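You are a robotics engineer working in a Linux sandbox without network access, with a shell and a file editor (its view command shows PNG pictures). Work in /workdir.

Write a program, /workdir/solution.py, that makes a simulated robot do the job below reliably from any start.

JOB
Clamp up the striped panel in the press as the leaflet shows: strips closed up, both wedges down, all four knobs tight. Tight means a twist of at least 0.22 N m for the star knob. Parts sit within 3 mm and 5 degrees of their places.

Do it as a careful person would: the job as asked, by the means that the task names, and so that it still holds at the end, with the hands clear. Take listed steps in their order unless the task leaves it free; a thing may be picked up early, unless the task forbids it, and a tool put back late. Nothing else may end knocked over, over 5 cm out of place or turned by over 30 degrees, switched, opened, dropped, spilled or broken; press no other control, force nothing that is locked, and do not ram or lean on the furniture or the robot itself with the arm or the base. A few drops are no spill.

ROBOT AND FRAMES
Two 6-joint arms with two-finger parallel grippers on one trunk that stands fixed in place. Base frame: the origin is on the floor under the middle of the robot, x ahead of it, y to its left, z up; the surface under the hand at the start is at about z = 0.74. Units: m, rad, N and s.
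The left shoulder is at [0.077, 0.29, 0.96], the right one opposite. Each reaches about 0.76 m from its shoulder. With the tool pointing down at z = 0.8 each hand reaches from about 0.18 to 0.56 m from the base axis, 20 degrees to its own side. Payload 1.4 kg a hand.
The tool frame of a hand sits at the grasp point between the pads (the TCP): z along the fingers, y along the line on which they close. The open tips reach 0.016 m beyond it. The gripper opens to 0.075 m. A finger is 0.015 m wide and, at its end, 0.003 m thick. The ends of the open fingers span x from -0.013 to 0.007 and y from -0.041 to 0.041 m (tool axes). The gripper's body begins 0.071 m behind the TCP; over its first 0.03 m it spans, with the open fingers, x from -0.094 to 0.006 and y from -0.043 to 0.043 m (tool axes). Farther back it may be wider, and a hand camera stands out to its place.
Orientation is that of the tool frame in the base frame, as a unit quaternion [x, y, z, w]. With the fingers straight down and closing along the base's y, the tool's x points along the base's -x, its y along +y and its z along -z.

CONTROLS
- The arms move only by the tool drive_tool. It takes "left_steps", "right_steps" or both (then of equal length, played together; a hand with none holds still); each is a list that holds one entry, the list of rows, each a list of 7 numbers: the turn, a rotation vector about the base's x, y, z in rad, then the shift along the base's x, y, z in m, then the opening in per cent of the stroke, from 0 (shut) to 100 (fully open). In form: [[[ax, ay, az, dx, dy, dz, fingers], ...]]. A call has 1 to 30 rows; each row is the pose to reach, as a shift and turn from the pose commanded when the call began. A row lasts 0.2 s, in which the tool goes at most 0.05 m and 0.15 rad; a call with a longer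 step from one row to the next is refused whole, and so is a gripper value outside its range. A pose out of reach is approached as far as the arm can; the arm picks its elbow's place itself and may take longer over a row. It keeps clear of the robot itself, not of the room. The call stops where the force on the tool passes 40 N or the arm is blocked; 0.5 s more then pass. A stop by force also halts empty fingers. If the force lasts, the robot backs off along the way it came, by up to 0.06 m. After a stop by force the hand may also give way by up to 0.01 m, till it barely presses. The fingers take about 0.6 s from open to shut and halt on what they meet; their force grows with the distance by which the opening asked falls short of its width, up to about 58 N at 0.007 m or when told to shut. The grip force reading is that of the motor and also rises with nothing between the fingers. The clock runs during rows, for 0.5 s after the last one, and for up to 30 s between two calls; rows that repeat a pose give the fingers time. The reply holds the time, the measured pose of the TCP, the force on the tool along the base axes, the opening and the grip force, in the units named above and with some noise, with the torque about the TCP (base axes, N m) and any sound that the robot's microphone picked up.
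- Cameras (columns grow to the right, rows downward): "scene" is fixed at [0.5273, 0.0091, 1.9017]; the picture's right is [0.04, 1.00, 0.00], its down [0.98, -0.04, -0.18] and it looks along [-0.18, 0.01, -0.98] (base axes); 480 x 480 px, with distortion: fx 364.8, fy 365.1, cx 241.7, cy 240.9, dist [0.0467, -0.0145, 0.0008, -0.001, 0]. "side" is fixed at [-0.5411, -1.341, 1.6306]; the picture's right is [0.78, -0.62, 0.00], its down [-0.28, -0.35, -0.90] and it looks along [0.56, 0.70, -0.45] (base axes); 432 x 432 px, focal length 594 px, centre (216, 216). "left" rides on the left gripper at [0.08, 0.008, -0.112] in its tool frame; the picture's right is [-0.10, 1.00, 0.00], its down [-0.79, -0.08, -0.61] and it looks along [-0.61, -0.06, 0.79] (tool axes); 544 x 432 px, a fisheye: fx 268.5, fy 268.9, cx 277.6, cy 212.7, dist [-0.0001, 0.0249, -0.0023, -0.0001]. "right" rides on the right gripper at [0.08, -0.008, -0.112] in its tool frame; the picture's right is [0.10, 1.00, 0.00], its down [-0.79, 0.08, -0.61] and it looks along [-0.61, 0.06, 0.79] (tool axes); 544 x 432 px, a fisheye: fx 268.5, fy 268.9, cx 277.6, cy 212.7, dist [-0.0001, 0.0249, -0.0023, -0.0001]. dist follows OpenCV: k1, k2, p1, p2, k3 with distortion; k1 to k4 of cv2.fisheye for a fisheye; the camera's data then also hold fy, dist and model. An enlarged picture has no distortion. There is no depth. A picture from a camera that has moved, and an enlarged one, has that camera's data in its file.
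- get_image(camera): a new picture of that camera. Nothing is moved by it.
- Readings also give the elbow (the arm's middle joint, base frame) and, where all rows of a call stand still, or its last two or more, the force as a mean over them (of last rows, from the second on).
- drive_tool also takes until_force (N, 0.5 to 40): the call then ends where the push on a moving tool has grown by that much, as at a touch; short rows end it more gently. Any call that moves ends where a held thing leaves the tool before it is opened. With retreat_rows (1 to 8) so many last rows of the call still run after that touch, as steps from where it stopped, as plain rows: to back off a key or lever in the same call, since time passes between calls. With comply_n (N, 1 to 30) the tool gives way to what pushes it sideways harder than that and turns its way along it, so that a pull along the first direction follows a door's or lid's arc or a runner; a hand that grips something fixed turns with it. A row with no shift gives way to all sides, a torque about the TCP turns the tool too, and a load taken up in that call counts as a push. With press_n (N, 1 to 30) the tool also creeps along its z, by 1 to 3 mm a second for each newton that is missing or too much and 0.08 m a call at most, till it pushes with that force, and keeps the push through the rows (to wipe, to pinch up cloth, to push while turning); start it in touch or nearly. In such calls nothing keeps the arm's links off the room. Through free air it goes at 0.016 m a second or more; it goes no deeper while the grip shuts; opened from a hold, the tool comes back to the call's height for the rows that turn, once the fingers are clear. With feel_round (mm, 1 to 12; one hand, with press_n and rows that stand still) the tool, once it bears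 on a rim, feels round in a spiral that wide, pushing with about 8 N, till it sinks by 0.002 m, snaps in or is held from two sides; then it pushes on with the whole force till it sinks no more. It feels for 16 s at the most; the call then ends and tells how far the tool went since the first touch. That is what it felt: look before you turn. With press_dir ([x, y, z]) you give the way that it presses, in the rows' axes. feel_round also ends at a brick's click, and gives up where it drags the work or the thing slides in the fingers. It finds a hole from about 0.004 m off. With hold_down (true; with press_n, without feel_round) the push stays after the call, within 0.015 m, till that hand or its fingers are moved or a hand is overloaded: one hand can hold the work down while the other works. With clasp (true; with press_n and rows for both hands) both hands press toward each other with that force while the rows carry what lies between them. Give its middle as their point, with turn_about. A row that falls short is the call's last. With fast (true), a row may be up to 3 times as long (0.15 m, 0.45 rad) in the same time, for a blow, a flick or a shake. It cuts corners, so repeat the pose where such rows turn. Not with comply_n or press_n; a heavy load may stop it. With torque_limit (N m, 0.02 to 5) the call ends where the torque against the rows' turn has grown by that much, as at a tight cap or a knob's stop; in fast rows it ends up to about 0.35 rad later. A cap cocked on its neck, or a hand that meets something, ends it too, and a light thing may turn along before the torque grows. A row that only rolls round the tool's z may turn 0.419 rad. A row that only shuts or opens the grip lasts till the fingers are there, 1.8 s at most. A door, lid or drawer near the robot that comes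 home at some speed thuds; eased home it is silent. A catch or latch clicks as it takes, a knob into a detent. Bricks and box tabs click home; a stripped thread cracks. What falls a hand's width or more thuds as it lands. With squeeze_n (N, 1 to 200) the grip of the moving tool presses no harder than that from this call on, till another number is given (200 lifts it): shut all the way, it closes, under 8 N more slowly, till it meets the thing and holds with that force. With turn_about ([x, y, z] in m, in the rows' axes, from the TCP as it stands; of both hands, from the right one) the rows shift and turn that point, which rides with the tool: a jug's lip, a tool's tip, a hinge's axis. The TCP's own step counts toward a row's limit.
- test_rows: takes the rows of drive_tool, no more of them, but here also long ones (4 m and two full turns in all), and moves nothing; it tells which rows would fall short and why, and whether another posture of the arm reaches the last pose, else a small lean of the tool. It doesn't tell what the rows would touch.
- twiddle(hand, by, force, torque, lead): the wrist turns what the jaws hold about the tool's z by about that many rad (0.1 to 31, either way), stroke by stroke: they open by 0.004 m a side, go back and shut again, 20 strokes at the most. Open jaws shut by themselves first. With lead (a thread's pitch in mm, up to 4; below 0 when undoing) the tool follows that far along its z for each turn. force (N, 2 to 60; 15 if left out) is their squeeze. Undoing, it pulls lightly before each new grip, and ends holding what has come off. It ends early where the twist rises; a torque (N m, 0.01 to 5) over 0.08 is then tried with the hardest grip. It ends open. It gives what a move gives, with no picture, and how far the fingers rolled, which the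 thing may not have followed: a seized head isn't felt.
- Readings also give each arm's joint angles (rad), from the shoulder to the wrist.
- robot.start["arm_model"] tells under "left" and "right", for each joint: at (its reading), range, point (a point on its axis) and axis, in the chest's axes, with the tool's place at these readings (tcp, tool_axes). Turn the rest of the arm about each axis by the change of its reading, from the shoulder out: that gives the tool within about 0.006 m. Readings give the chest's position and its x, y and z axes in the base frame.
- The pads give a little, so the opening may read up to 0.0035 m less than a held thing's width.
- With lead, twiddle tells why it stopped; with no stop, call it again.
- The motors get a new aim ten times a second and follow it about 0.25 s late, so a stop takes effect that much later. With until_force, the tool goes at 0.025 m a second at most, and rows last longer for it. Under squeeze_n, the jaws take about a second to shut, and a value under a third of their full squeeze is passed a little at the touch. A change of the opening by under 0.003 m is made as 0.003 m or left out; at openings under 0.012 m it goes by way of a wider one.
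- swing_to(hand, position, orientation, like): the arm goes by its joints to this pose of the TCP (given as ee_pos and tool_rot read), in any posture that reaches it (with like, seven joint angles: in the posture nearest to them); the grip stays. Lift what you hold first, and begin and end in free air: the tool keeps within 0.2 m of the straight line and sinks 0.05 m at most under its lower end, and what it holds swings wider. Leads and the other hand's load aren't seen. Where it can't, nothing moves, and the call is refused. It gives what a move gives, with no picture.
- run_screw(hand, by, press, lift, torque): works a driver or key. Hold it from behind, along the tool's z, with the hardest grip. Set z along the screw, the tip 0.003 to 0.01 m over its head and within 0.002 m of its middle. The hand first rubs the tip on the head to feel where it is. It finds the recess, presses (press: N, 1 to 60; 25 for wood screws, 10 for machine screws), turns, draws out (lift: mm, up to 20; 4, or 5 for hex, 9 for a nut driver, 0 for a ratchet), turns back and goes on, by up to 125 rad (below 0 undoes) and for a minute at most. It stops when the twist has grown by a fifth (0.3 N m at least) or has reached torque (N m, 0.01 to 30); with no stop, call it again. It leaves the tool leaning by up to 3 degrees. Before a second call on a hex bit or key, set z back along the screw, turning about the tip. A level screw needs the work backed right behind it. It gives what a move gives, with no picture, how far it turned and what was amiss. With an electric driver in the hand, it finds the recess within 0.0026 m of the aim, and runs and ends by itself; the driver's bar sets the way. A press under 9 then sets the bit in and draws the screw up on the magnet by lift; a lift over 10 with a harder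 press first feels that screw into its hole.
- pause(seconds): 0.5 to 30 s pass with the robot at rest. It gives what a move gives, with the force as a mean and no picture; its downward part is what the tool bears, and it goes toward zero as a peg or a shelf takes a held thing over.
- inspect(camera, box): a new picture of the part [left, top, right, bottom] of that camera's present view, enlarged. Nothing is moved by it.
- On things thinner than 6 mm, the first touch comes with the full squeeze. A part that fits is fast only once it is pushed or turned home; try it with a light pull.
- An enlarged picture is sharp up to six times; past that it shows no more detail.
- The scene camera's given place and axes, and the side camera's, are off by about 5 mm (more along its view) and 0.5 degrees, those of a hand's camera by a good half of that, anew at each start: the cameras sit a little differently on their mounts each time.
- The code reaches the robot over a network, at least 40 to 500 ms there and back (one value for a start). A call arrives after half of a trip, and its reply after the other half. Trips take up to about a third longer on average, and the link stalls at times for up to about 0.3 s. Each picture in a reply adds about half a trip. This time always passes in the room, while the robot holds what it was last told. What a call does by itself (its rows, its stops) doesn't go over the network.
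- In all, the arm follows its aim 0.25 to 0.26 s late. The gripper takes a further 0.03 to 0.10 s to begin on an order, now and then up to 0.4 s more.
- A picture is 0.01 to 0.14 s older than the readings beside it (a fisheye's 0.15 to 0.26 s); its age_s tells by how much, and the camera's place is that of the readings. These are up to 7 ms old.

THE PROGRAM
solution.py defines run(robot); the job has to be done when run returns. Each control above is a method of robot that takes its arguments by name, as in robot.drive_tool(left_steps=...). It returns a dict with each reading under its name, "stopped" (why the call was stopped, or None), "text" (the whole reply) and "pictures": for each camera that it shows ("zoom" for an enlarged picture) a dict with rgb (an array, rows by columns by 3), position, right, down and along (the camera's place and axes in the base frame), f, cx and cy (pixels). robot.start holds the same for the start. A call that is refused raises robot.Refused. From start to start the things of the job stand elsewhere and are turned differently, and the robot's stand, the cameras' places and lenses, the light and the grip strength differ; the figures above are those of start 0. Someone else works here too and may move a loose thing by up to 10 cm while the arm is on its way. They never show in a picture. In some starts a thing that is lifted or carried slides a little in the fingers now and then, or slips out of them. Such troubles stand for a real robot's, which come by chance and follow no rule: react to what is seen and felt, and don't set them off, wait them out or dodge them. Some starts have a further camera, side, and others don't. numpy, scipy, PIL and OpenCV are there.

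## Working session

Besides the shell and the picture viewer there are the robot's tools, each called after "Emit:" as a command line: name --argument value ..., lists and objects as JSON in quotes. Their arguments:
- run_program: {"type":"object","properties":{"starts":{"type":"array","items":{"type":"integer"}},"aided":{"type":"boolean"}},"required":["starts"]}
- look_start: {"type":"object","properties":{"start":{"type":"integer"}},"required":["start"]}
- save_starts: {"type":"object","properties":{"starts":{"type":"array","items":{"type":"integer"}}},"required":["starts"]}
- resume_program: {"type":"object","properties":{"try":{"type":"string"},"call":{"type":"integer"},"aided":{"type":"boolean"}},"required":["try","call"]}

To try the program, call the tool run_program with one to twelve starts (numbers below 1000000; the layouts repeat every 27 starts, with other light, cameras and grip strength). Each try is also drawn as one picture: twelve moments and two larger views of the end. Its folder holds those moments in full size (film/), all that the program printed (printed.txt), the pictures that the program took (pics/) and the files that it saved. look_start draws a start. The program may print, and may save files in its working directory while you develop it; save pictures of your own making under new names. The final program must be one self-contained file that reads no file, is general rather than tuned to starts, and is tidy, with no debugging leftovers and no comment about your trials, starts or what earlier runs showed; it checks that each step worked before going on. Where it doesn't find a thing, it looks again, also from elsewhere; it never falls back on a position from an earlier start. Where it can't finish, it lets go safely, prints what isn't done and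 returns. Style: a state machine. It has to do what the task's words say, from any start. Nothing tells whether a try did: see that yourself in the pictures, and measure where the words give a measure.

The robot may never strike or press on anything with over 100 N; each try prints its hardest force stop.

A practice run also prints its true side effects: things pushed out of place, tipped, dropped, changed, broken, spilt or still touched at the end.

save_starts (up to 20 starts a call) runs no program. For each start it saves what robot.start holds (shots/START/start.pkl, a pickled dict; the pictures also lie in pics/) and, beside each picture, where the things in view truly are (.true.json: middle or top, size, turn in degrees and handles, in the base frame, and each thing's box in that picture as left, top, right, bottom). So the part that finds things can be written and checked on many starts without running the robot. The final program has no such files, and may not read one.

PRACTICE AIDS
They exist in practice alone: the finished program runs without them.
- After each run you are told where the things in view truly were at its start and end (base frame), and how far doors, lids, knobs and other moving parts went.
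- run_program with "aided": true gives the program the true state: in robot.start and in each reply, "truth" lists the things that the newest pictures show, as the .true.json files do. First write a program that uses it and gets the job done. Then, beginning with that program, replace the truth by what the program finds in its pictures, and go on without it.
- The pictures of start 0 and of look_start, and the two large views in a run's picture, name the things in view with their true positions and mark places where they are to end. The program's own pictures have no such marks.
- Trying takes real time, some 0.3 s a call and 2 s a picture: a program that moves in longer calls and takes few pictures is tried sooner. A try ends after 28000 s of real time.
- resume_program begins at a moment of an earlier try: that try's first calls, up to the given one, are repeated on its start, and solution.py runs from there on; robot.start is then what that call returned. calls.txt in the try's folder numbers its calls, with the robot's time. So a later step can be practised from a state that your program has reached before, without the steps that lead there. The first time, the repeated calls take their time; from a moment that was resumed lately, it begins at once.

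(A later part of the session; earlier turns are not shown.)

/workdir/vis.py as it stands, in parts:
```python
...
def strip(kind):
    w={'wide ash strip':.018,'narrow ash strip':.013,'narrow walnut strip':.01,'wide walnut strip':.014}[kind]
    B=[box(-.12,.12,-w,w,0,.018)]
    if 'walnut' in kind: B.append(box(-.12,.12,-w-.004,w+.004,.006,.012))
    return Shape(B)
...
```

```bash
cd /workdir; sed -n 150,338p src/a_base.py; ls runs/073_start441 | head -50; grep -v -E "guess|^move|still|^CALL|^look" runs/073_start441/notes.txt | sed -n 60,200p | cut -c1-220
```

```text
        filled = np.any([depth_in(around, s) > 0 for s in self.solids], 0).sum(0)
        keep = (np.abs(filled - 8) > 1) & (filled < 15)
        return P[keep], T[keep]

    def edges(self, eye):
        """The fixed edges and the outlines of the round studs as seen from the eye."""
        parts = [(self.P, self.T)]
        for P, T in self.rims:
            outline = ~self.hides(P, 2 * P - eye)
            parts.append((P[outline], T[outline]))
        for x, y, r, z0, z1 in self.studs:
            toward = np.arctan2(eye[1] - y, eye[0] - x)
            half = np.arccos(r / max(np.hypot(eye[0] - x, eye[1] - y), 1.01 * r))
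            for a in (toward - half, toward + half):
                u, v = x + r * np.cos(a), y + r * np.sin(a)
                parts.append(line_samples((u, v, z0), (u, v, z1), 0.0025))
        return tuple(np.concatenate(x) for x in zip(*parts))

    def gap(self, points, beyond):
        """About how near the points come to this shape; anything over `beyond` is not told apart."""
        points = points[np.all((points > self.low - beyond) & (points < self.high + beyond), 1)]
        return min(beyond, *(-depth_in(points, s).max() for s in self.solids)) if len(points) else beyond

    def hides(self, points, eye):
        """Which of the points this shape covers from the eye (all in its own frame)."""
        D = eye - points
        along = np.clip(((self.middle - points) * D).sum(1) / (D * D).sum(1), 0, 1)
        near = np.flatnonzero(np.linalg.norm(points + along[:, None] * D - self.middle, axis=1) < self.radius)
        covered = np.zeros(len(points), bool)
        for solid in self.solids if len(near) else ():
            if np.any(depth_in(eye, solid) > 0):
                continue
            height = points[near] @ solid[:, :3].T + solid[:, 3] + 1e-4
            slope = D[near] @ solid[:, :3].T
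            slope[np.abs(slope) < 1e-12] = 1e-12
            t = -height / slope
            covered[near] |= np.where(slope < 0, t, 0).max(1).clip(0) < np.where(slope > 0, t, 1).min(1).clip(None, 1)
        return covered


def gap_between(shape, other, pose, beyond):
    """About how near another shape, at that pose in this one's frame, comes to it."""
    middle = pose(other.middle)
    if np.linalg.norm(middle - np.clip(middle, shape.low, shape.high)) > other.radius + beyond:
        return beyond
    return min(shape.gap(pose(other.skin), beyond), other.gap(pose.inv(shape.skin), beyond))


# The press's frame: origin on the bench amid the studs, x toward the fence.
RUNNER_TOP, PANEL_TOP, BAR_TOP, STUD_TOP = 0.032, 0.050, 0.070, 0.084
FENCE_X, RAIL_END_X, RAIL_Y = 0.1085, -0.084, 0.1212
STUD_X, STUD_Y, SLOT_Y = 0.1213, 0.0551, 0.1002
STRIP_HALF, STRIP_HEIGHT, TONGUE = 0.120, 0.018, 0.004


def press_shape():
    boxes = [box(-0.1362, 0.1360, -0.1422, 0.1422, 0, 0.012), box(FENCE_X, 0.1345, -0.1362, 0.1362, 0.012, 0.047)]
    curves, studs = [], []
    for s in (-1, 1):
        block = box(-0.1343, -0.1030, s * 0.0821, s * 0.1182, 0.012, 0.0472)
        block[[5, 7], 0] = -0.1085
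        boxes += [block,
                  box(RAIL_END_X, FENCE_X, s * RAIL_Y, s * 0.1362, 0.012, 0.041),
                  box(-0.1103, FENCE_X, s * STUD_Y - 0.013, s * STUD_Y + 0.013, 0.012, RUNNER_TOP),
                  box(-0.1343, -0.1103, s * STUD_Y - 0.013, s * STUD_Y + 0.013, 0.012, 0.047)]
        for e in (-1, 1):
            studs.append((e * STUD_X, s * STUD_Y, 0.004, 0.047, STUD_TOP - 0.001))
            curves += [loop_samples(ring(e * STUD_X, s * STUD_Y, STUD_TOP, 0.003, 8)),
                       loop_samples(ring(e * 0.0902, s * 0.0221, 0.01201, 0.0038, 8))]
    return Shape(boxes, curves, studs)


def strip_shape(width, tongues=False):
    """Along x, standing on z = 0; the width is that of the top face."""
    boxes = [box(-STRIP_HALF, STRIP_HALF, -width / 2, width / 2, 0, STRIP_HEIGHT)]
    if tongues:
        boxes.append(box(-STRIP_HALF, STRIP_HALF, -width / 2 - TONGUE, width / 2 + TONGUE, 0.006, 0.012))
    return Shape(boxes)


def bar_shape():
    holes = [loop_samples(ring(e * STUD_X, 0, 0.02001, 0.005, 14)) for e in (-1, 1)]
    return Shape([box(-0.136, 0.136, -0.013, 0.013, 0, 0.020)], holes)


def wedge_shape():
    """The upright face looks along +x, the sloping one along -x."""
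    body = box(-0.0135, 0.0135, -0.015, 0.015, 0, 0.045)
    body[[0, 2], 0] = -0.0065
    return Shape([body], step=0.002)


def knob_shape():
    """A lobe points along x."""
    a = np.arange(42) * np.pi / 21
    r = 0.0175 + 0.0013 * np.cos(6 * a)
    stars = [np.c_[r * np.cos(a), r * np.sin(a), np.full(len(a), z)] for z in (0.0105, 0.0203)]
    return Shape(curves=[loop_samples(ring(0, 0, 0.02201, r, n)) for r, n in ((0.00624, 24), (0.0043, 20))],
                 rims=[loop_samples(c) for c in stars + [ring(0, 0, 0.02201, 0.0161, 30), ring(0, 0, 0, 0.010, 32)]],
                 studs=[(0, 0, 0.010, 0, 0.0105)], solids=[post(0, 0, 0.0165, 0.0105, 0.0219)])


def leaflet_shape():
    """The sheet's foot lies along y; it leans back toward +x on its stand."""
    sheet = np.array([[0, -0.209, 0.004], [0, 0.209, 0.004], [0.15, 0.209, 0.268], [0.15, -0.209, 0.268]])
    return Shape(curves=[line_samples(a, b, 0.006) for a, b in zip(sheet, np.roll(sheet, 1, 0))],
                 solids=[np.r_[sheet, box(0, 0.193, -0.209, 0.209, 0, 0.001)]])


SHAPES = {"press": press_shape(), "leaflet": leaflet_shape(), "wide ash": strip_shape(0.036), "narrow ash": strip_shape(0.026),
          "wide walnut": strip_shape(0.028, True), "narrow walnut": strip_shape(0.020, True),
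          "bar": bar_shape(), "wedge": wedge_shape(), "knob": knob_shape()}


# ---------------------------------------------------------------- pictures

class View:
    """One picture with its lens; points are given in the camera's own frame."""

    def __init__(self, picture):
        u, _, v = np.linalg.svd(np.array([picture["right"], picture["down"], picture["along"]], float).T)
        self.given = Pose(picture["position"], u @ v)
        self.rgb = np.asarray(picture["rgb"])
        self.focal = np.array([picture["f"], picture.get("fy", picture["f"])], float)
        self.centre = np.array([picture["cx"], picture["cy"]], float)
        self.dist = np.array(picture.get("dist", np.zeros(5)), float)
        self.fisheye = picture.get("model") == "fisheye"
        self.size = np.array(self.rgb.shape[1::-1])
        self._smooth = self._maps = None

    def pixels(self, C):
        k, xy = self.dist, C[..., :2]
        if self.fisheye:
            r = np.linalg.norm(xy, axis=-1)
            t = np.arctan2(r, C[..., 2])
            s = t * t
            n = xy * (t * (1 + s * (k[0] + s * (k[1] + s * (k[2] + s * k[3])))) / np.maximum(r, 1e-9))[..., None]
        else:
            n = xy / np.maximum(C[..., 2:], 1e-4)
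            s = np.minimum((n * n).sum(-1, keepdims=True), 2)
            n = n * (1 + s * (k[0] + s * (k[1] + s * k[4])) + 2 * (n @ k[[3, 2]])[..., None]) + s * k[[3, 2]]
        return n * self.focal + self.centre

    def shows(self, C, margin=4):
        uv = self.pixels(C)
        inside = (C[..., 2] > 0.03) & np.all((uv > margin) & (uv < self.size - 1 - margin), -1)
        return inside & (np.linalg.norm(uv - self.centre, axis=-1) < 1.1 * self.focal[0]) if self.fisheye else inside

    def gradient(self, C):
        """Pixels per metre of a point's motion: N x 2 x 3."""
        uv = self.pixels(C)
        return np.stack([(self.pixels(C + 1e-5 * e) - uv) / 1e-5 for e in (X, Y, Z)], -1)

    @property
    def smooth(self):
        if self._smooth is None:
            self._smooth = cv2.GaussianBlur(np.sqrt(self.rgb.astype(np.float32) + 8) * 16, (0, 0), 0.7)
        return self._smooth

    @property
    def edge_maps(self):
        """For each of eight normal directions, the distance to the nearest edge that has it."""
        if self._maps is None:
            image = cv2.GaussianBlur(self.smooth, (0, 0), 0.8)
            gx, gy = cv2.Sobel(image, -1, 1, 0), cv2.Sobel(image, -1, 0, 1)
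            size = np.hypot(gx, gy)
            best = size.argmax(2)[..., None]
            gx, gy = (np.take_along_axis(g, best, 2)[..., 0] for g in (gx, gy))
            low = max(12.0, 3.0 * np.percentile(size.max(2), 30))
            edge = cv2.Canny(gx.astype(np.int16), gy.astype(np.int16), low, 1.8 * low, L2gradient=True) > 0
            direction = np.arctan2(gy, gx) * 8 / np.pi
            self._maps = np.stack([cv2.distanceTransform(
                np.uint8(~(edge & (np.abs(wrap(direction - k, 8)) < 1.1))), cv2.DIST_L2, 3) for k in range(8)])
        return self._maps

    def edge_peaks(self, uv, normal, reach, keep=3):
        """Offsets and strengths of the clearest colour steps along each normal."""
        s = np.arange(-reach - 1.5, reach + 1.51, 0.5)
        along = np.c_[-normal[:, 1], normal[:, 0]]
        profile = 0
        for side in (-1.5, 0, 1.5):
            g = ((uv + side * along)[:, None] + s[:, None] * normal[:, None]).astype(np.float32)
            profile = profile + cv2.remap(self.smooth, g[..., 0], g[..., 1], cv2.INTER_CUBIC, borderMode=cv2.BORDER_REPLICATE)
        step = np.linalg.norm(profile[:, 2:] - profile[:, :-2], axis=2) / 5.2
        a, b, c = step[:, :-2], step[:, 1:-1], step[:, 2:]
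        strength = np.where((b > a) & (b >= c) & (b > 2.5), b, 0)
        offset = s[2:-2] + np.clip(0.25 * (a - c) / np.minimum(a - 2 * b + c, -1e-6), -0.5, 0.5)
        order = np.argsort(-strength, 1)[:, :keep]
        return np.take_along_axis(offset, order, 1), np.take_along_axis(strength, order, 1)
calls.txt
ck_0.pkl
ck_101.pkl
ck_11.pkl
ck_117.pkl
ck_136.pkl
ck_148.pkl
ck_158.pkl
ck_160.pkl
ck_171.pkl
ck_179.pkl
ck_181.pkl
ck_192.pkl
ck_20.pkl
ck_203.pkl
ck_205.pkl
ck_216.pkl
ck_226.pkl
ck_228.pkl
ck_239.pkl
ck_251.pkl
ck_253.pkl
ck_264.pkl
ck_274.pkl
ck_277.pkl
ck_288.pkl
ck_299.pkl
ck_301.pkl
ck_312.pkl
ck_319.pkl
ck_321.pkl
ck_33.pkl
ck_332.pkl
ck_343.pkl
ck_346.pkl
ck_357.pkl
ck_374.pkl
ck_61.pkl
ck_79.pkl
film
film.png
m001.jpg
m002.jpg
m003.jpg
m004.jpg
m005.jpg
m006.jpg
m007.jpg
m008.jpg
m009.jpg
pick narrow ash seen off [0.12 0.29 0.   0.   0.   1.26] 0.83
gripped narrow ash 0.0252 0.026 off [0.35 0.04 0.39]
  pic 24
  grasp change [ 0.14 -0.48 -0.31  1.52 -2.79  7.64]
  pic 25
  grasp change [-0.25 -0.16 -0.12 -1.34 -4.04  0.25]
  pic 26
SITS narrow ash [-0.4, -1.8, -0.0, 0.0, -0.0, -5.4]
STATE CLOSE_STRIP 136 295.0
  pic 27
SITS narrow ash [-0.8, 0.2, 0.2, -13.2, -0.2, -4.3]
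  pic 28
strip 2 short 11.1199 slack [10.6  10.63] [ 9.46 10.13]
  pic 29
strip 2 short 10.6168 slack [10.85 10.81] [ 9.8  10.61]
STATE LAY_STRIP 148 314.8
FETCH wide walnut right lean 0.15  cost 0 0 [ 0.44 -0.34  0.74] 0.0 direct
  pic 30
pick wide walnut seen off [ 0.48  0.86  0.    0.    0.   -0.46] 0.81
gripped wide walnut 0.0352 0.036 off [-0.15  0.43  0.74]
  pic 31
  grasp change [-1.24 -0.52 -1.06  2.18 -7.66  7.2 ]
TROUBLE the right arm stopped: stopped in row 8 (right hand): the held thing left the tool; the commanded pose is now the measured one
STATE RECOVER 158 332.2
STATE SURVEY 160 332.2
SURVEY [('press', 0), ('leaflet', 0), ('narrow ash', 2.0), ('wide ash', 1.9), ('bar', 1.7), ('bar', 1.6), ('narrow walnut', 1.5), ('wide walnut', 1.1), ('knob', 1.7), ('knob', 1.7), ('knob', 1.6), ('wedge', 1.9), ('wedge
MISSING [] 
STATE LAY_STRIP 171 341.1
  retry wide walnut 0.5218 0.0311
  slide [-42.11  -0.     0.  ] False 0.5323 0.0145 was 0.5218 0.0311
  on edge? wide walnut 0.5218 0.0311
   -> 0.5218 0.0311 0.0
   aslant -> 0.5218 0.0311 [ 0.82 -8.06  0.    0.    0.    2.08]
  pic 32
FETCH wide walnut right lean 0.0 rough cost 24.8 0 [ 0.44 -0.36  0.74] 0.0 (array([ 0.44, -0.34,  0.74]), 0.0)
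  retry wide walnut 0.381 0.0429
  slide [30.31 -0.    0.  ] True 0.609 0.5263 was 0.6171 0.1721
  on edge? wide walnut 0.6171 0.1721
   -> 0.6171 0.1721 0.0
   aslant -> 0.6171 0.1721 [-4.25 -7.3   0.    0.    0.   -1.94]
  pic 33
pick wide walnut seen off [-4.25 -7.3   0.    0.    0.   -1.94] 0.39
TROUBLE a wide walnut has been moved
STATE RECOVER 179 385.7
STATE SURVEY 181 385.7
SURVEY [('press', 0), ('leaflet', 0), ('narrow ash', 2.0), ('wide ash', 1.9), ('bar', 1.7), ('narrow walnut', 1.5), ('bar', 1.5), ('wide walnut', 1.0), ('knob', 1.7), ('knob', 1.7), ('knob', 1.6), ('wedge', 1.9), ('wedge
MISSING [] 
STATE LAY_STRIP 192 394.6
  retry wide walnut 0.5072 0.0299
  slide [16.73 -0.01  0.  ] True 0.5326 0.3585 was 0.5072 0.0299
  on edge? wide walnut 0.5072 0.0299
   -> 0.5072 0.0299 0.0
   aslant -> 0.7307 0.1646 [  0.83  -7.63   8.38 206.13  13.15   4.3 ]
  pic 34
FETCH wide walnut right lean 0.0 rough cost 16.8 0 [ 0.45 -0.36  0.75] 0.0 (array([ 0.44, -0.34,  0.74]), 0.0)
  retry wide walnut 0.6917 0.0484
  slide [-41.89  -0.42  -1.88] False 0.7477 0.1639 was 0.7413 0.0239
  on edge? wide walnut 0.7413 0.0239
   -> 0.7413 0.0239 0.2428
   aslant -> 0.7413 0.0239 [  1.44   2.87  13.89 242.8   -0.17  -0.07]
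  pic 35
pick wide walnut seen off [  1.56   1.03   5.51  36.69 -13.45  -2.54] 0.38
gripped wide walnut 0.0 0.036 off [ 1.42 -1.23  7.25]
TROUBLE the fingers missed the wide walnut
STATE RECOVER 203 457.7
STATE SURVEY 205 457.7
SURVEY [('press', 0), ('leaflet', 0), ('narrow ash', 2.0), ('wide ash', 1.9), ('bar', 1.7), ('narrow walnut', 1.5), ('bar', 1.4), ('knob', 1.7), ('knob', 1.7), ('knob', 1.6), ('wedge', 1.9), ('wedge', 1.9), ('knob', 1.4)
MISSING [] 
STATE LAY_STRIP 216 464.4
FETCH wide walnut right lean 0.15  cost 0 0 [ 0.45 -0.36  0.75] 0.0 direct
  retry wide walnut 0.0737 0.0012
  on edge? wide walnut 0.6418 0.2981
   -> 0.813 0.6921 0.0073
  pic 36
pick wide walnut seen off [  -1.81  -24.91  -12.94 -238.98   16.29  -80.02] 0.75
FETCH wide walnut right lean 0.15 rough cost 24.8 0 [ 0.44 -0.38  0.74] 0.0 (array([ 0.47, -0.35,  0.74]), 0.0)
  pic 37
pick wide walnut seen off [-0.04  0.83  0.    0.    0.   -1.52] 0.81
gripped wide walnut 0.0 0.036 off [-3.42 -4.22 -2.16]
TROUBLE the fingers missed the wide walnut
STATE RECOVER 226 525.0
STATE SURVEY 228 525.0
SURVEY [('press', 0), ('leaflet', 0), ('narrow ash', 2.0), ('wide ash', 1.9), ('bar', 1.6), ('wide walnut', 1.5), ('narrow walnut', 1.5), ('bar', 1.2), ('knob', 1.7), ('knob', 1.7), ('knob', 1.6), ('wedge', 1.9), ('wedge
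MISSING [] 
STATE LAY_STRIP 239 531.9
  pic 38
FETCH wide walnut right lean 0.0 rough cost 24.8 0 [ 0.45 -0.4   0.74] 0.0 (array([ 0.47, -0.35,  0.74]), 0.0)
  pic 39
pick wide walnut seen off [-0.28 -1.45  0.    0.    0.   -3.06] 0.75
gripped wide walnut 0.0 0.036 off [ 0.01 -5.53 -2.61]
TROUBLE the fingers missed the wide walnut
STATE RECOVER 251 590.8
STATE SURVEY 253 590.8
SURVEY [('press', 0), ('leaflet', 0), ('narrow ash', 2.0), ('wide ash', 1.9), ('wide walnut', 1.6), ('bar', 1.6), ('narrow walnut', 1.5), ('bar', 1.2), ('knob', 1.7), ('knob', 1.7), ('knob', 1.6), ('wedge', 1.9), ('wedge
MISSING [] 
STATE LAY_STRIP 264 597.2
  pic 40
FETCH wide walnut right lean 0.0 rough cost 24.8 0 [ 0.45 -0.42  0.74] 0.0 (array([ 0.47, -0.35,  0.74]), 0.0)
  pic 41
pick wide walnut seen off [-0.03  0.6   0.    0.    0.    2.04] 0.79
gripped wide walnut 0.012 0.036 off [  0.45 -13.    -7.47]
TROUBLE the fingers missed the wide walnut
STATE RECOVER 274 654.4
STATE SURVEY 277 656.6
SURVEY [('press', 0), ('leaflet', 0), ('narrow ash', 2.0), ('wide ash', 1.9), ('narrow walnut', 1.5), ('wide walnut', 1.4), ('bar', 1.2), ('bar', 1.1), ('knob', 1.7), ('knob', 1.7), ('knob', 1.6), ('wedge', 1.9), ('wedge
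MISSING [] 
STATE LAY_STRIP 288 662.3
  pic 42
FETCH wide walnut right lean 0.93 rough cost 25.8783 0 [ 0.45 -0.44  0.74] 0.0 (array([ 0.47, -0.4 ,  0.74]), 0.0)
  pic 43
pick wide walnut seen off [-0.32 -0.66  0.    0.    0.    0.25] 0.87
gripped wide walnut 0.0 0.036 off [-7.91 -1.01  2.02]
TROUBLE the fingers missed the wide walnut
STATE RECOVER 299 722.3
STATE SURVEY 301 722.3
SURVEY [('press', 0), ('leaflet', 0), ('narrow ash', 2.0), ('wide ash', 1.9), ('narrow walnut', 1.5), ('wide walnut', 1.5), ('bar', 1.2), ('knob', 1.7), ('knob', 1.7), ('knob', 1.6), ('wedge', 1.9), ('wedge', 1.8), ('kno
MISSING ['bar'] 
STATE LAY_STRIP 312 731.0
FETCH wide walnut right lean 0.0  cost 0 0 [ 0.45 -0.45  0.74] 0.0 direct
  pic 44
pick wide walnut seen off [-0.28 -1.17  0.    0.    0.    1.27] 0.87
TROUBLE the right arm stopped: stopped in row 1 (right hand): the force on the tool passed its limit at 40 N (the readings are from after the stop); the commanded pose is now the measured one
STATE RECOVER 319 774.4
STATE SURVEY 321 774.4
SURVEY [('press', 0), ('leaflet', 0), ('narrow ash', 1.9), ('wide ash', 1.9), ('narrow walnut', 1.5), ('bar', 1.4), ('wide walnut', 1.3), ('bar', 1.2), ('knob', 1.7), ('knob', 1.7), ('knob', 1.6), ('wedge', 1.9), ('wedge
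MISSING [] 
STATE LAY_STRIP 332 781.1
  pic 45
FETCH wide walnut right lean 0.0 rough cost 24.8 0 [ 0.45 -0.45  0.74] 0.0 (array([ 0.47, -0.4 ,  0.74]), 0.0)
  pic 46
pick wide walnut seen off [-0.49  0.51  0.    0.    0.    2.75] 0.77
gripped wide walnut 0.005 0.036 off [ -2.39 -15.52  -9.15]
TROUBLE the fingers missed the wide walnut
STATE RECOVER 343 839.6
STATE SURVEY 346 841.9
SURVEY [('press', 0), ('leaflet', 0), ('narrow ash', 2.0), ('wide ash', 1.9), ('narrow walnut', 1.5), ('bar', 1.3), ('bar', 1.2), ('wide walnut', 1.1), ('knob', 1.7), ('knob', 1.7), ('knob', 1.6), ('wedge', 1.9), ('wedge
MISSING [] 
STATE LAY_STRIP 357 847.8
  retry wide walnut 0.6707 0.1556
  slide [-41.78  -0.01   0.  ] False 0.6444 0.0267 was 0.6707 0.1556
  on edge? wide walnut 0.6707 0.1556
```

```bash
cd /workdir; cat tmp/mm.py; python tmp/mm.py 073_start441 32 35 37 39; sed -n 1,100p src/a_base.py
```

```text
import sys
from PIL import Image, ImageDraw
d=sys.argv[1]; ns=[int(a) for a in sys.argv[2:]]
ims=[Image.open(f'runs/{d}/m{n:03d}.jpg').convert('RGB') for n in ns]
H=600
ims=[im.resize((int(im.width*H/im.height),H)) for im in ims]
rows=[];cur=[];w=0
for im in ims:
    if w+im.width>1600 and cur: rows.append(cur);cur=[];w=0
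    cur.append(im);w+=im.width
rows.append(cur)
out=Image.new('RGB',(max(sum(i.width for i in r) for r in rows),H*len(rows)))
k=0
for j,r in enumerate(rows):
    x=0
    for im in r:
        ImageDraw.Draw(im).text((4,4),str(ns[k]),fill=(255,255,0));k+=1
        out.paste(im,(x,j*H));x+=im.width
out.save('tmp/mm.png')
from contextlib import suppress
from enum import Enum, auto
from itertools import islice, product

import cv2
import numpy as np
from scipy.spatial import ConvexHull
from scipy.spatial.transform import Rotation

cv2.setNumThreads(1)
np.set_printoptions(precision=2, suppress=True, linewidth=220)  #D
def note(*a): print(*[round(float(x), 4) if isinstance(x, (float, np.floating)) else x for x in a], file=open("notes.txt", "a"))  #D

# ---------------------------------------------------------------- geometry

X, Y, Z = np.eye(3)
BENCH = 0.74


def rot(v):
    return cv2.Rodrigues(np.asarray(v, float))[0]


def rotvec(R):
    return Rotation.from_matrix(R).as_rotvec()


def wrap(a, period=2 * np.pi):
    return (a + period / 2) % period - period / 2


def skew(v):
    return np.array([[0, -v[2], v[1]], [v[2], 0, -v[0]], [-v[1], v[0], 0]])


def unit(v):
    return v / np.linalg.norm(v, axis=-1, keepdims=True)


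class Pose:
    """A rigid placement; `a @ b` chains two, `a(points)` maps points."""

    def __init__(self, p=(0, 0, 0), R=np.eye(3)):
        self.p, self.R = np.array(p, float), np.array(R, float)

    @staticmethod
    def flat(x, y, z, yaw=0.0):
        return Pose((x, y, z), rot(Z * yaw))

    def __matmul__(self, other):
        return Pose(self.p + self.R @ other.p, self.R @ other.R)

    def __call__(self, points):
        return np.asarray(points, float) @ self.R.T + self.p

    @property
    def inv(self):
        return Pose(-self.R.T @ self.p, self.R.T)

    @property
    def yaw(self):
        return np.arctan2(self.R[1, 0], self.R[0, 0])

    @property
    def tilt(self):
        return np.arccos(np.clip(self.R[2, 2], -1, 1))

    def shifted(self, d):
        return Pose(self.p + d, self.R)

    def nudged(self, twist, pivot=None):
        """Shift by twist[:3] and turn by twist[3:] about the pivot, in the outer frame's axes."""
        pivot = self.p if pivot is None else pivot
        M = rot(twist[3:])
        return Pose(pivot + M @ (self.p - pivot) + twist[:3], M @ self.R)

    @staticmethod
    def of(twist):
        return Pose(twist[:3], rot(twist[3:]))

    def twist_to(self, other):
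        return np.r_[other.p - self.p, rotvec(other.R @ self.R.T)]


def tool_axes(heading, lean=0.0):
    """Jaws level and across the heading; the fingers lean from straight down toward the heading."""
    return rot(Z * heading) @ rot(-Y * lean) @ np.diag([-1.0, 1.0, -1.0])


# ---------------------------------------------------------------- shapes

BOX_EDGES = [(0, 1), (2, 3), (4, 5), (6, 7), (0, 2), (1, 3), (4, 6), (5, 7), (0, 4), (1, 5), (2, 6), (3, 7)]


def box(x0, x1, y0, y1, z0, z1):
    return np.array([[x, y, z] for x in (x0, x1) for y in (y0, y1) for z in (z0, z1)], float)


def ring(x, y, z, r, n=16):
    a = np.arange(n) * 2 * np.pi / n
```

View /workdir/tmp/mm.png

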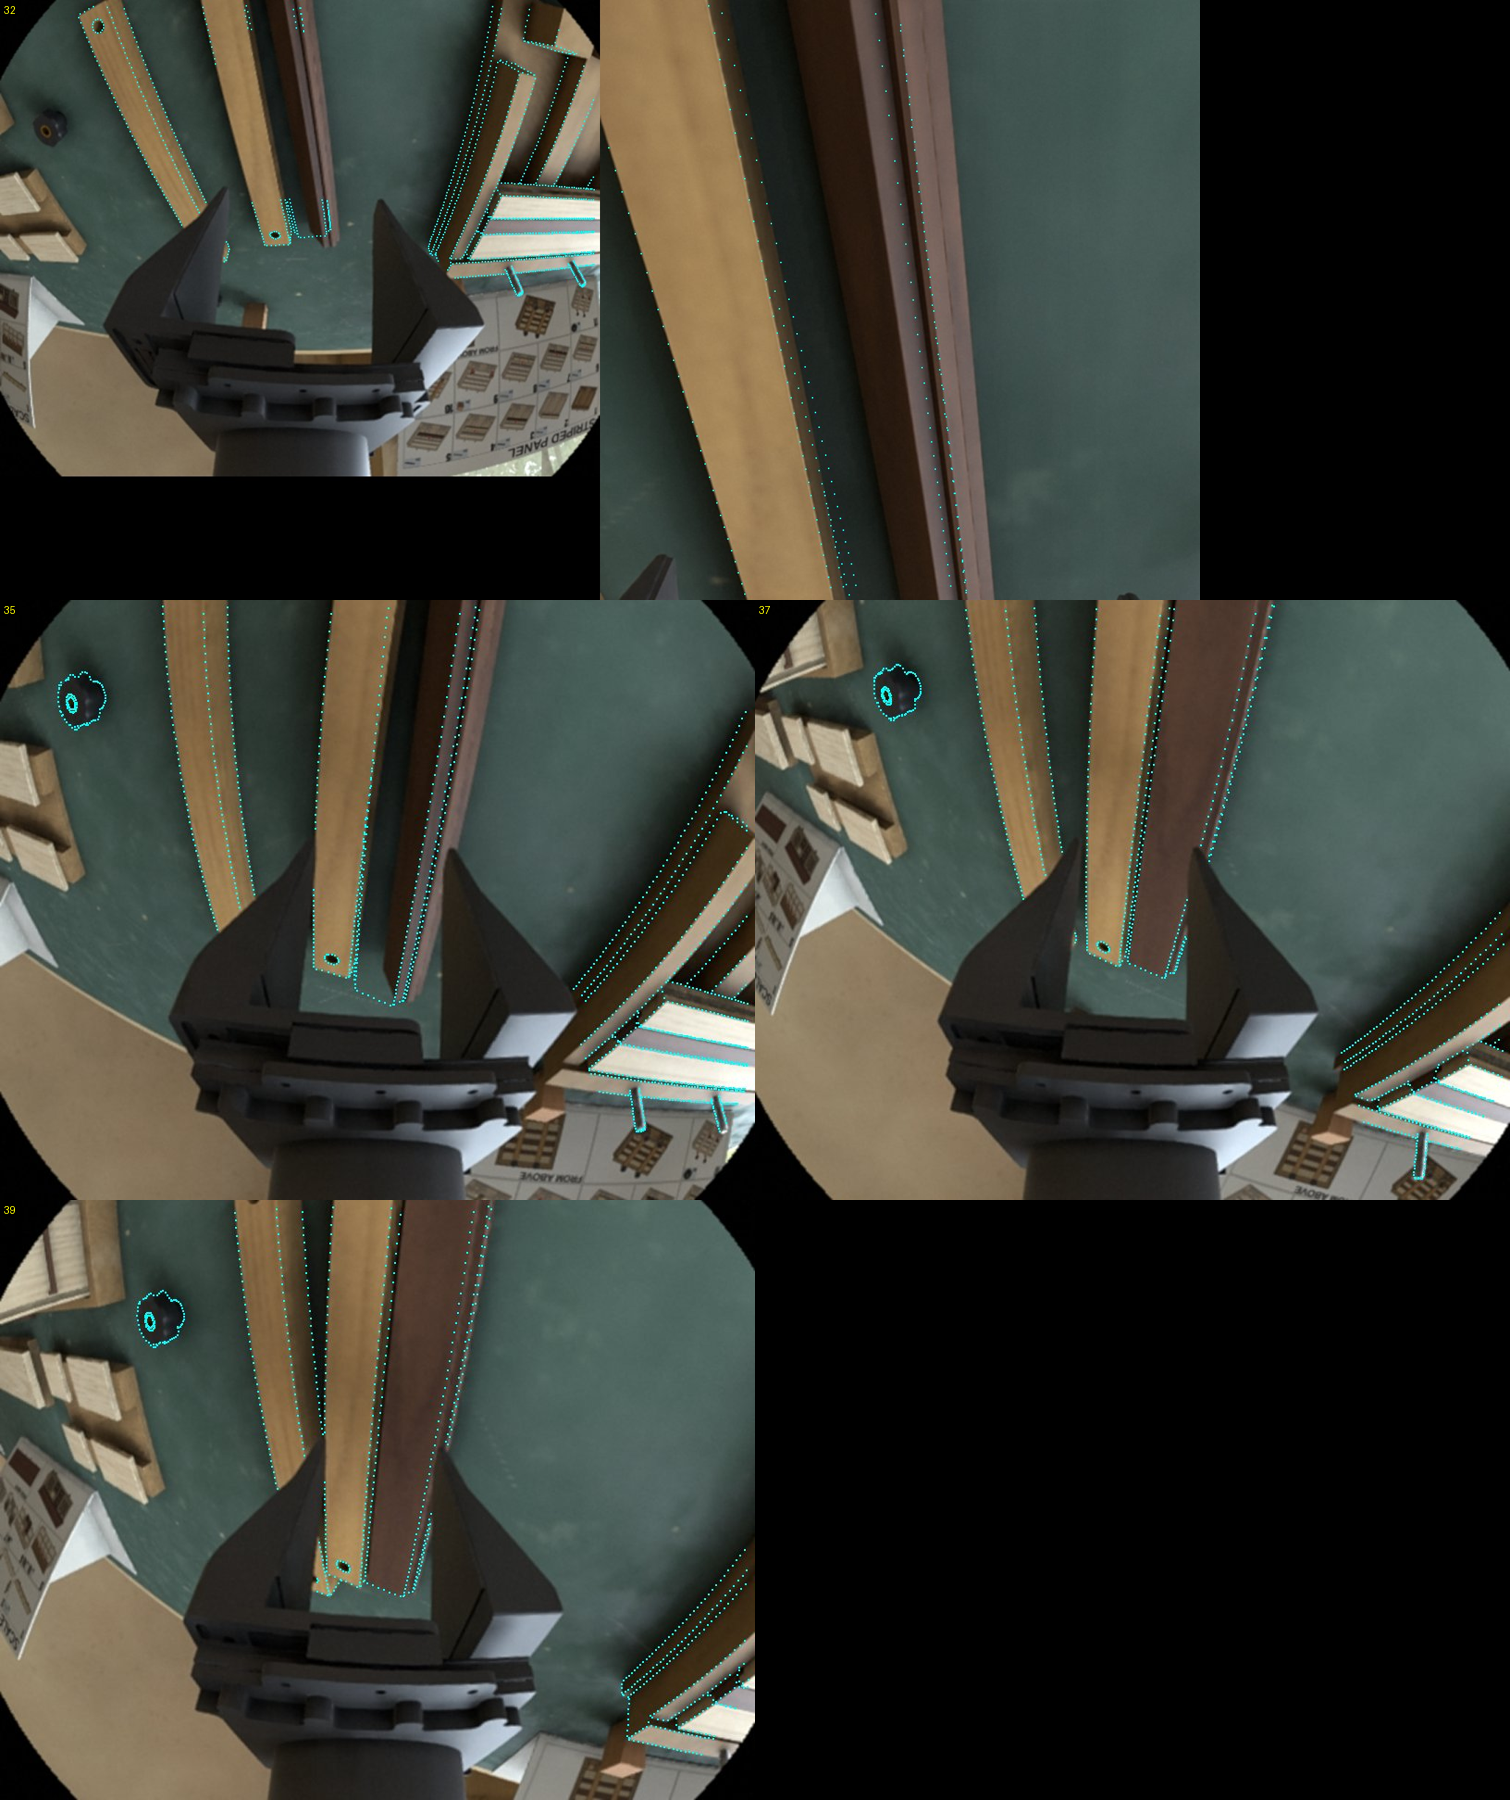

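```bash
cd /workdir; python - <<'E'
import glob,re,collections
c=collections.Counter()
for f in sorted(glob.glob('runs/0[5-7]*/notes.txt')):
    tr=False
    for l in open(f):
        if l.startswith('TROUBLE'): tr=True
        m=re.match(r'FETCH (\w+ ash|\w+ walnut|bar) (\w+) lean (\S+) (rough)? ?cost (\S+)',l)
        if m:
            cost=float(m.group(5)); c[(tr,bool(m.group(4)),int(cost//2)*2)]+=1
            if cost>=5: print(f.split('/')[1],tr,l.strip()[:130])
print(sorted(c.items()))
E
```

```text
050_start224 True FETCH narrow walnut left lean 0.3  cost 10.447 0 [0.6  0.25 0.74] 0.0 direct
052_start244 False FETCH narrow walnut left lean 0.0  cost 15.8341 1.0641 [0.53 0.14 0.74] 0.0 direct
052_start245 True FETCH narrow walnut left lean 0.3  cost 15.2 0 [0.22 0.4  0.74] 0.0 direct
052_start245 True FETCH narrow walnut left lean 0.15  cost 9.6 0 [ 0.36 -0.02  0.78] 0.0 direct
054_start272 True FETCH narrow walnut left lean 0.3  cost 15.2 0 [0.21 0.39 0.74] 0.0 direct
055_start295 False FETCH bar right lean 0.45  cost 9.884 0.1229 [ 0.62 -0.53  0.74] 0.0 direct
055_start298 False FETCH narrow walnut left lean 0.0  cost 15.4549 1.6373 [0.54 0.14 0.74] 0.0 direct
055_start298 True FETCH narrow walnut left lean 0.0  cost 15.4588 1.6957 [0.54 0.14 0.74] 0.0 direct
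055_start298 True FETCH narrow walnut left lean 0.3 rough cost 17.5733 0 [0.62 0.04 0.77] 0.0 (array([0.52, 0.2 , 0.74]), 0.0)
055_start298 True FETCH narrow walnut left lean 0.3 rough cost 17.5424 0 [0.62 0.04 0.77] 0.0 (array([0.52, 0.2 , 0.74]), 0.0)
055_start298 True FETCH narrow walnut left lean 0.72  cost 8.9903 0 [0.68 0.06 0.76] 0.0 direct
055_start298 True FETCH narrow walnut left lean 0.0 rough cost 27.272 0 [0.7  0.05 0.76] 0.0 (array([0.47, 0.2 , 0.74]), 0.0)
055_start299 False FETCH narrow walnut left lean 0.15  cost 15.2 0 [0.23 0.39 0.74] 0.0 direct
056_start298 True FETCH narrow walnut left lean 0.93  cost 23.3726 0 [0.65 0.04 0.74] 0.0 direct
056_start298 True FETCH narrow walnut left lean 0.3 rough cost 17.5954 0 [0.62 0.04 0.77] 0.0 (array([0.52, 0.2 , 0.74]), 0.0)
056_start298 True FETCH narrow walnut left lean 0.3 rough cost 17.5735 0 [0.62 0.04 0.77] 0.0 (array([0.52, 0.2 , 0.74]), 0.0)
056_start298 True FETCH narrow walnut left lean 0.3 rough cost 21.6679 0 [0.65 0.04 0.74] 0.0 (array([0.52, 0.2 , 0.74]), 0.0)
056_start298 True FETCH narrow walnut left lean 0.93  cost 23.1998 0 [0.65 0.03 0.74] 0.0 direct
058_start305 False FETCH narrow walnut left lean 0.15  cost 10.8295 0 [0.6  0.25 0.74] 0.0 direct
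059_start325 True FETCH narrow walnut left lean 0.0  cost 15.4488 0.0551 [0.53 0.14 0.74] 0.0 direct
061_start413 False FETCH narrow walnut left lean 0.3  cost 10.4408 0 [0.61 0.27 0.74] 0.0 direct
063_start430 True FETCH bar right lean 0.45  cost 9.8559 0.2649 [ 0.62 -0.53  0.74] 0.0 direct
063_start433 False FETCH narrow walnut left lean 0.0  cost 15.8216 0.979 [0.54 0.15 0.74] 0.0 direct
063_start433 False FETCH narrow walnut left lean 0.0  cost 15.8041 0.9706 [0.54 0.15 0.74] 0.0 direct
063_start434 False FETCH narrow walnut left lean 0.3  cost 15.2 0 [0.23 0.4  0.74] 0.0 direct
065_start440 False FETCH narrow walnut left lean 0.3  cost 10.4098 0 [0.62 0.27 0.74] 0.0 direct
072_start439 True FETCH wide walnut right lean 0.0  cost 15.2 0 [ 0.2  -0.37  0.74] 0.0 direct
072_start440 False FETCH narrow walnut left lean 0.3  cost 10.4321 0 [0.62 0.27 0.74] 0.0 direct
073_start441 True FETCH wide walnut right lean 0.0 rough cost 24.8 0 [ 0.44 -0.36  0.74] 0.0 (array([ 0.44, -0.34,  0.74]), 0.0)
073_start441 True FETCH wide walnut right lean 0.0 rough cost 16.8 0 [ 0.45 -0.36  0.75] 0.0 (array([ 0.44, -0.34,  0.74]), 0.0)
073_start441 True FETCH wide walnut right lean 0.15 rough cost 24.8 0 [ 0.44 -0.38  0.74] 0.0 (array([ 0.47, -0.35,  0.74]), 0.0)
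073_start441 True FETCH wide walnut right lean 0.0 rough cost 24.8 0 [ 0.45 -0.4   0.74] 0.0 (array([ 0.47, -0.35,  0.74]), 0.0)
073_start441 True FETCH wide walnut right lean 0.0 rough cost 24.8 0 [ 0.45 -0.42  0.74] 0.0 (array([ 0.47, -0.35,  0.74]), 0.0)
073_start441 True FETCH wide walnut right lean 0.93 rough cost 25.8783 0 [ 0.45 -0.44  0.74] 0.0 (array([ 0.47, -0.4 ,  0.74]), 0.0)
073_start441 True FETCH wide walnut right lean 0.0 rough cost 24.8 0 [ 0.45 -0.45  0.74] 0.0 (array([ 0.47, -0.4 ,  0.74]), 0.0)
073_start441 True FETCH wide walnut right lean 0.0 rough cost 24.8 0 [ 0.45 -0.48  0.74] 0.0 (array([ 0.47, -0.4 ,  0.74]), 0.0)
073_start441 True FETCH wide walnut right lean 0.15  cost 11.2 0 [ 0.45 -0.5   0.75] 0.0 direct
[((False, False, 0), 649), ((False, False, 2), 56), ((False, False, 4), 3), ((False, False, 8), 1), ((False, False, 10), 4), ((False, False, 14), 6), ((True, False, 0), 375), ((True, False, 2), 43), ((True, False, 4), 1), ((True, False, 8), 3), ((True, False, 10), 2), ((True, False, 14), 5), ((True, False, 22), 2), ((True, True, 16), 5), ((True, True, 20), 1), ((True, True, 24), 7), ((True, True, 26), 1)]
```

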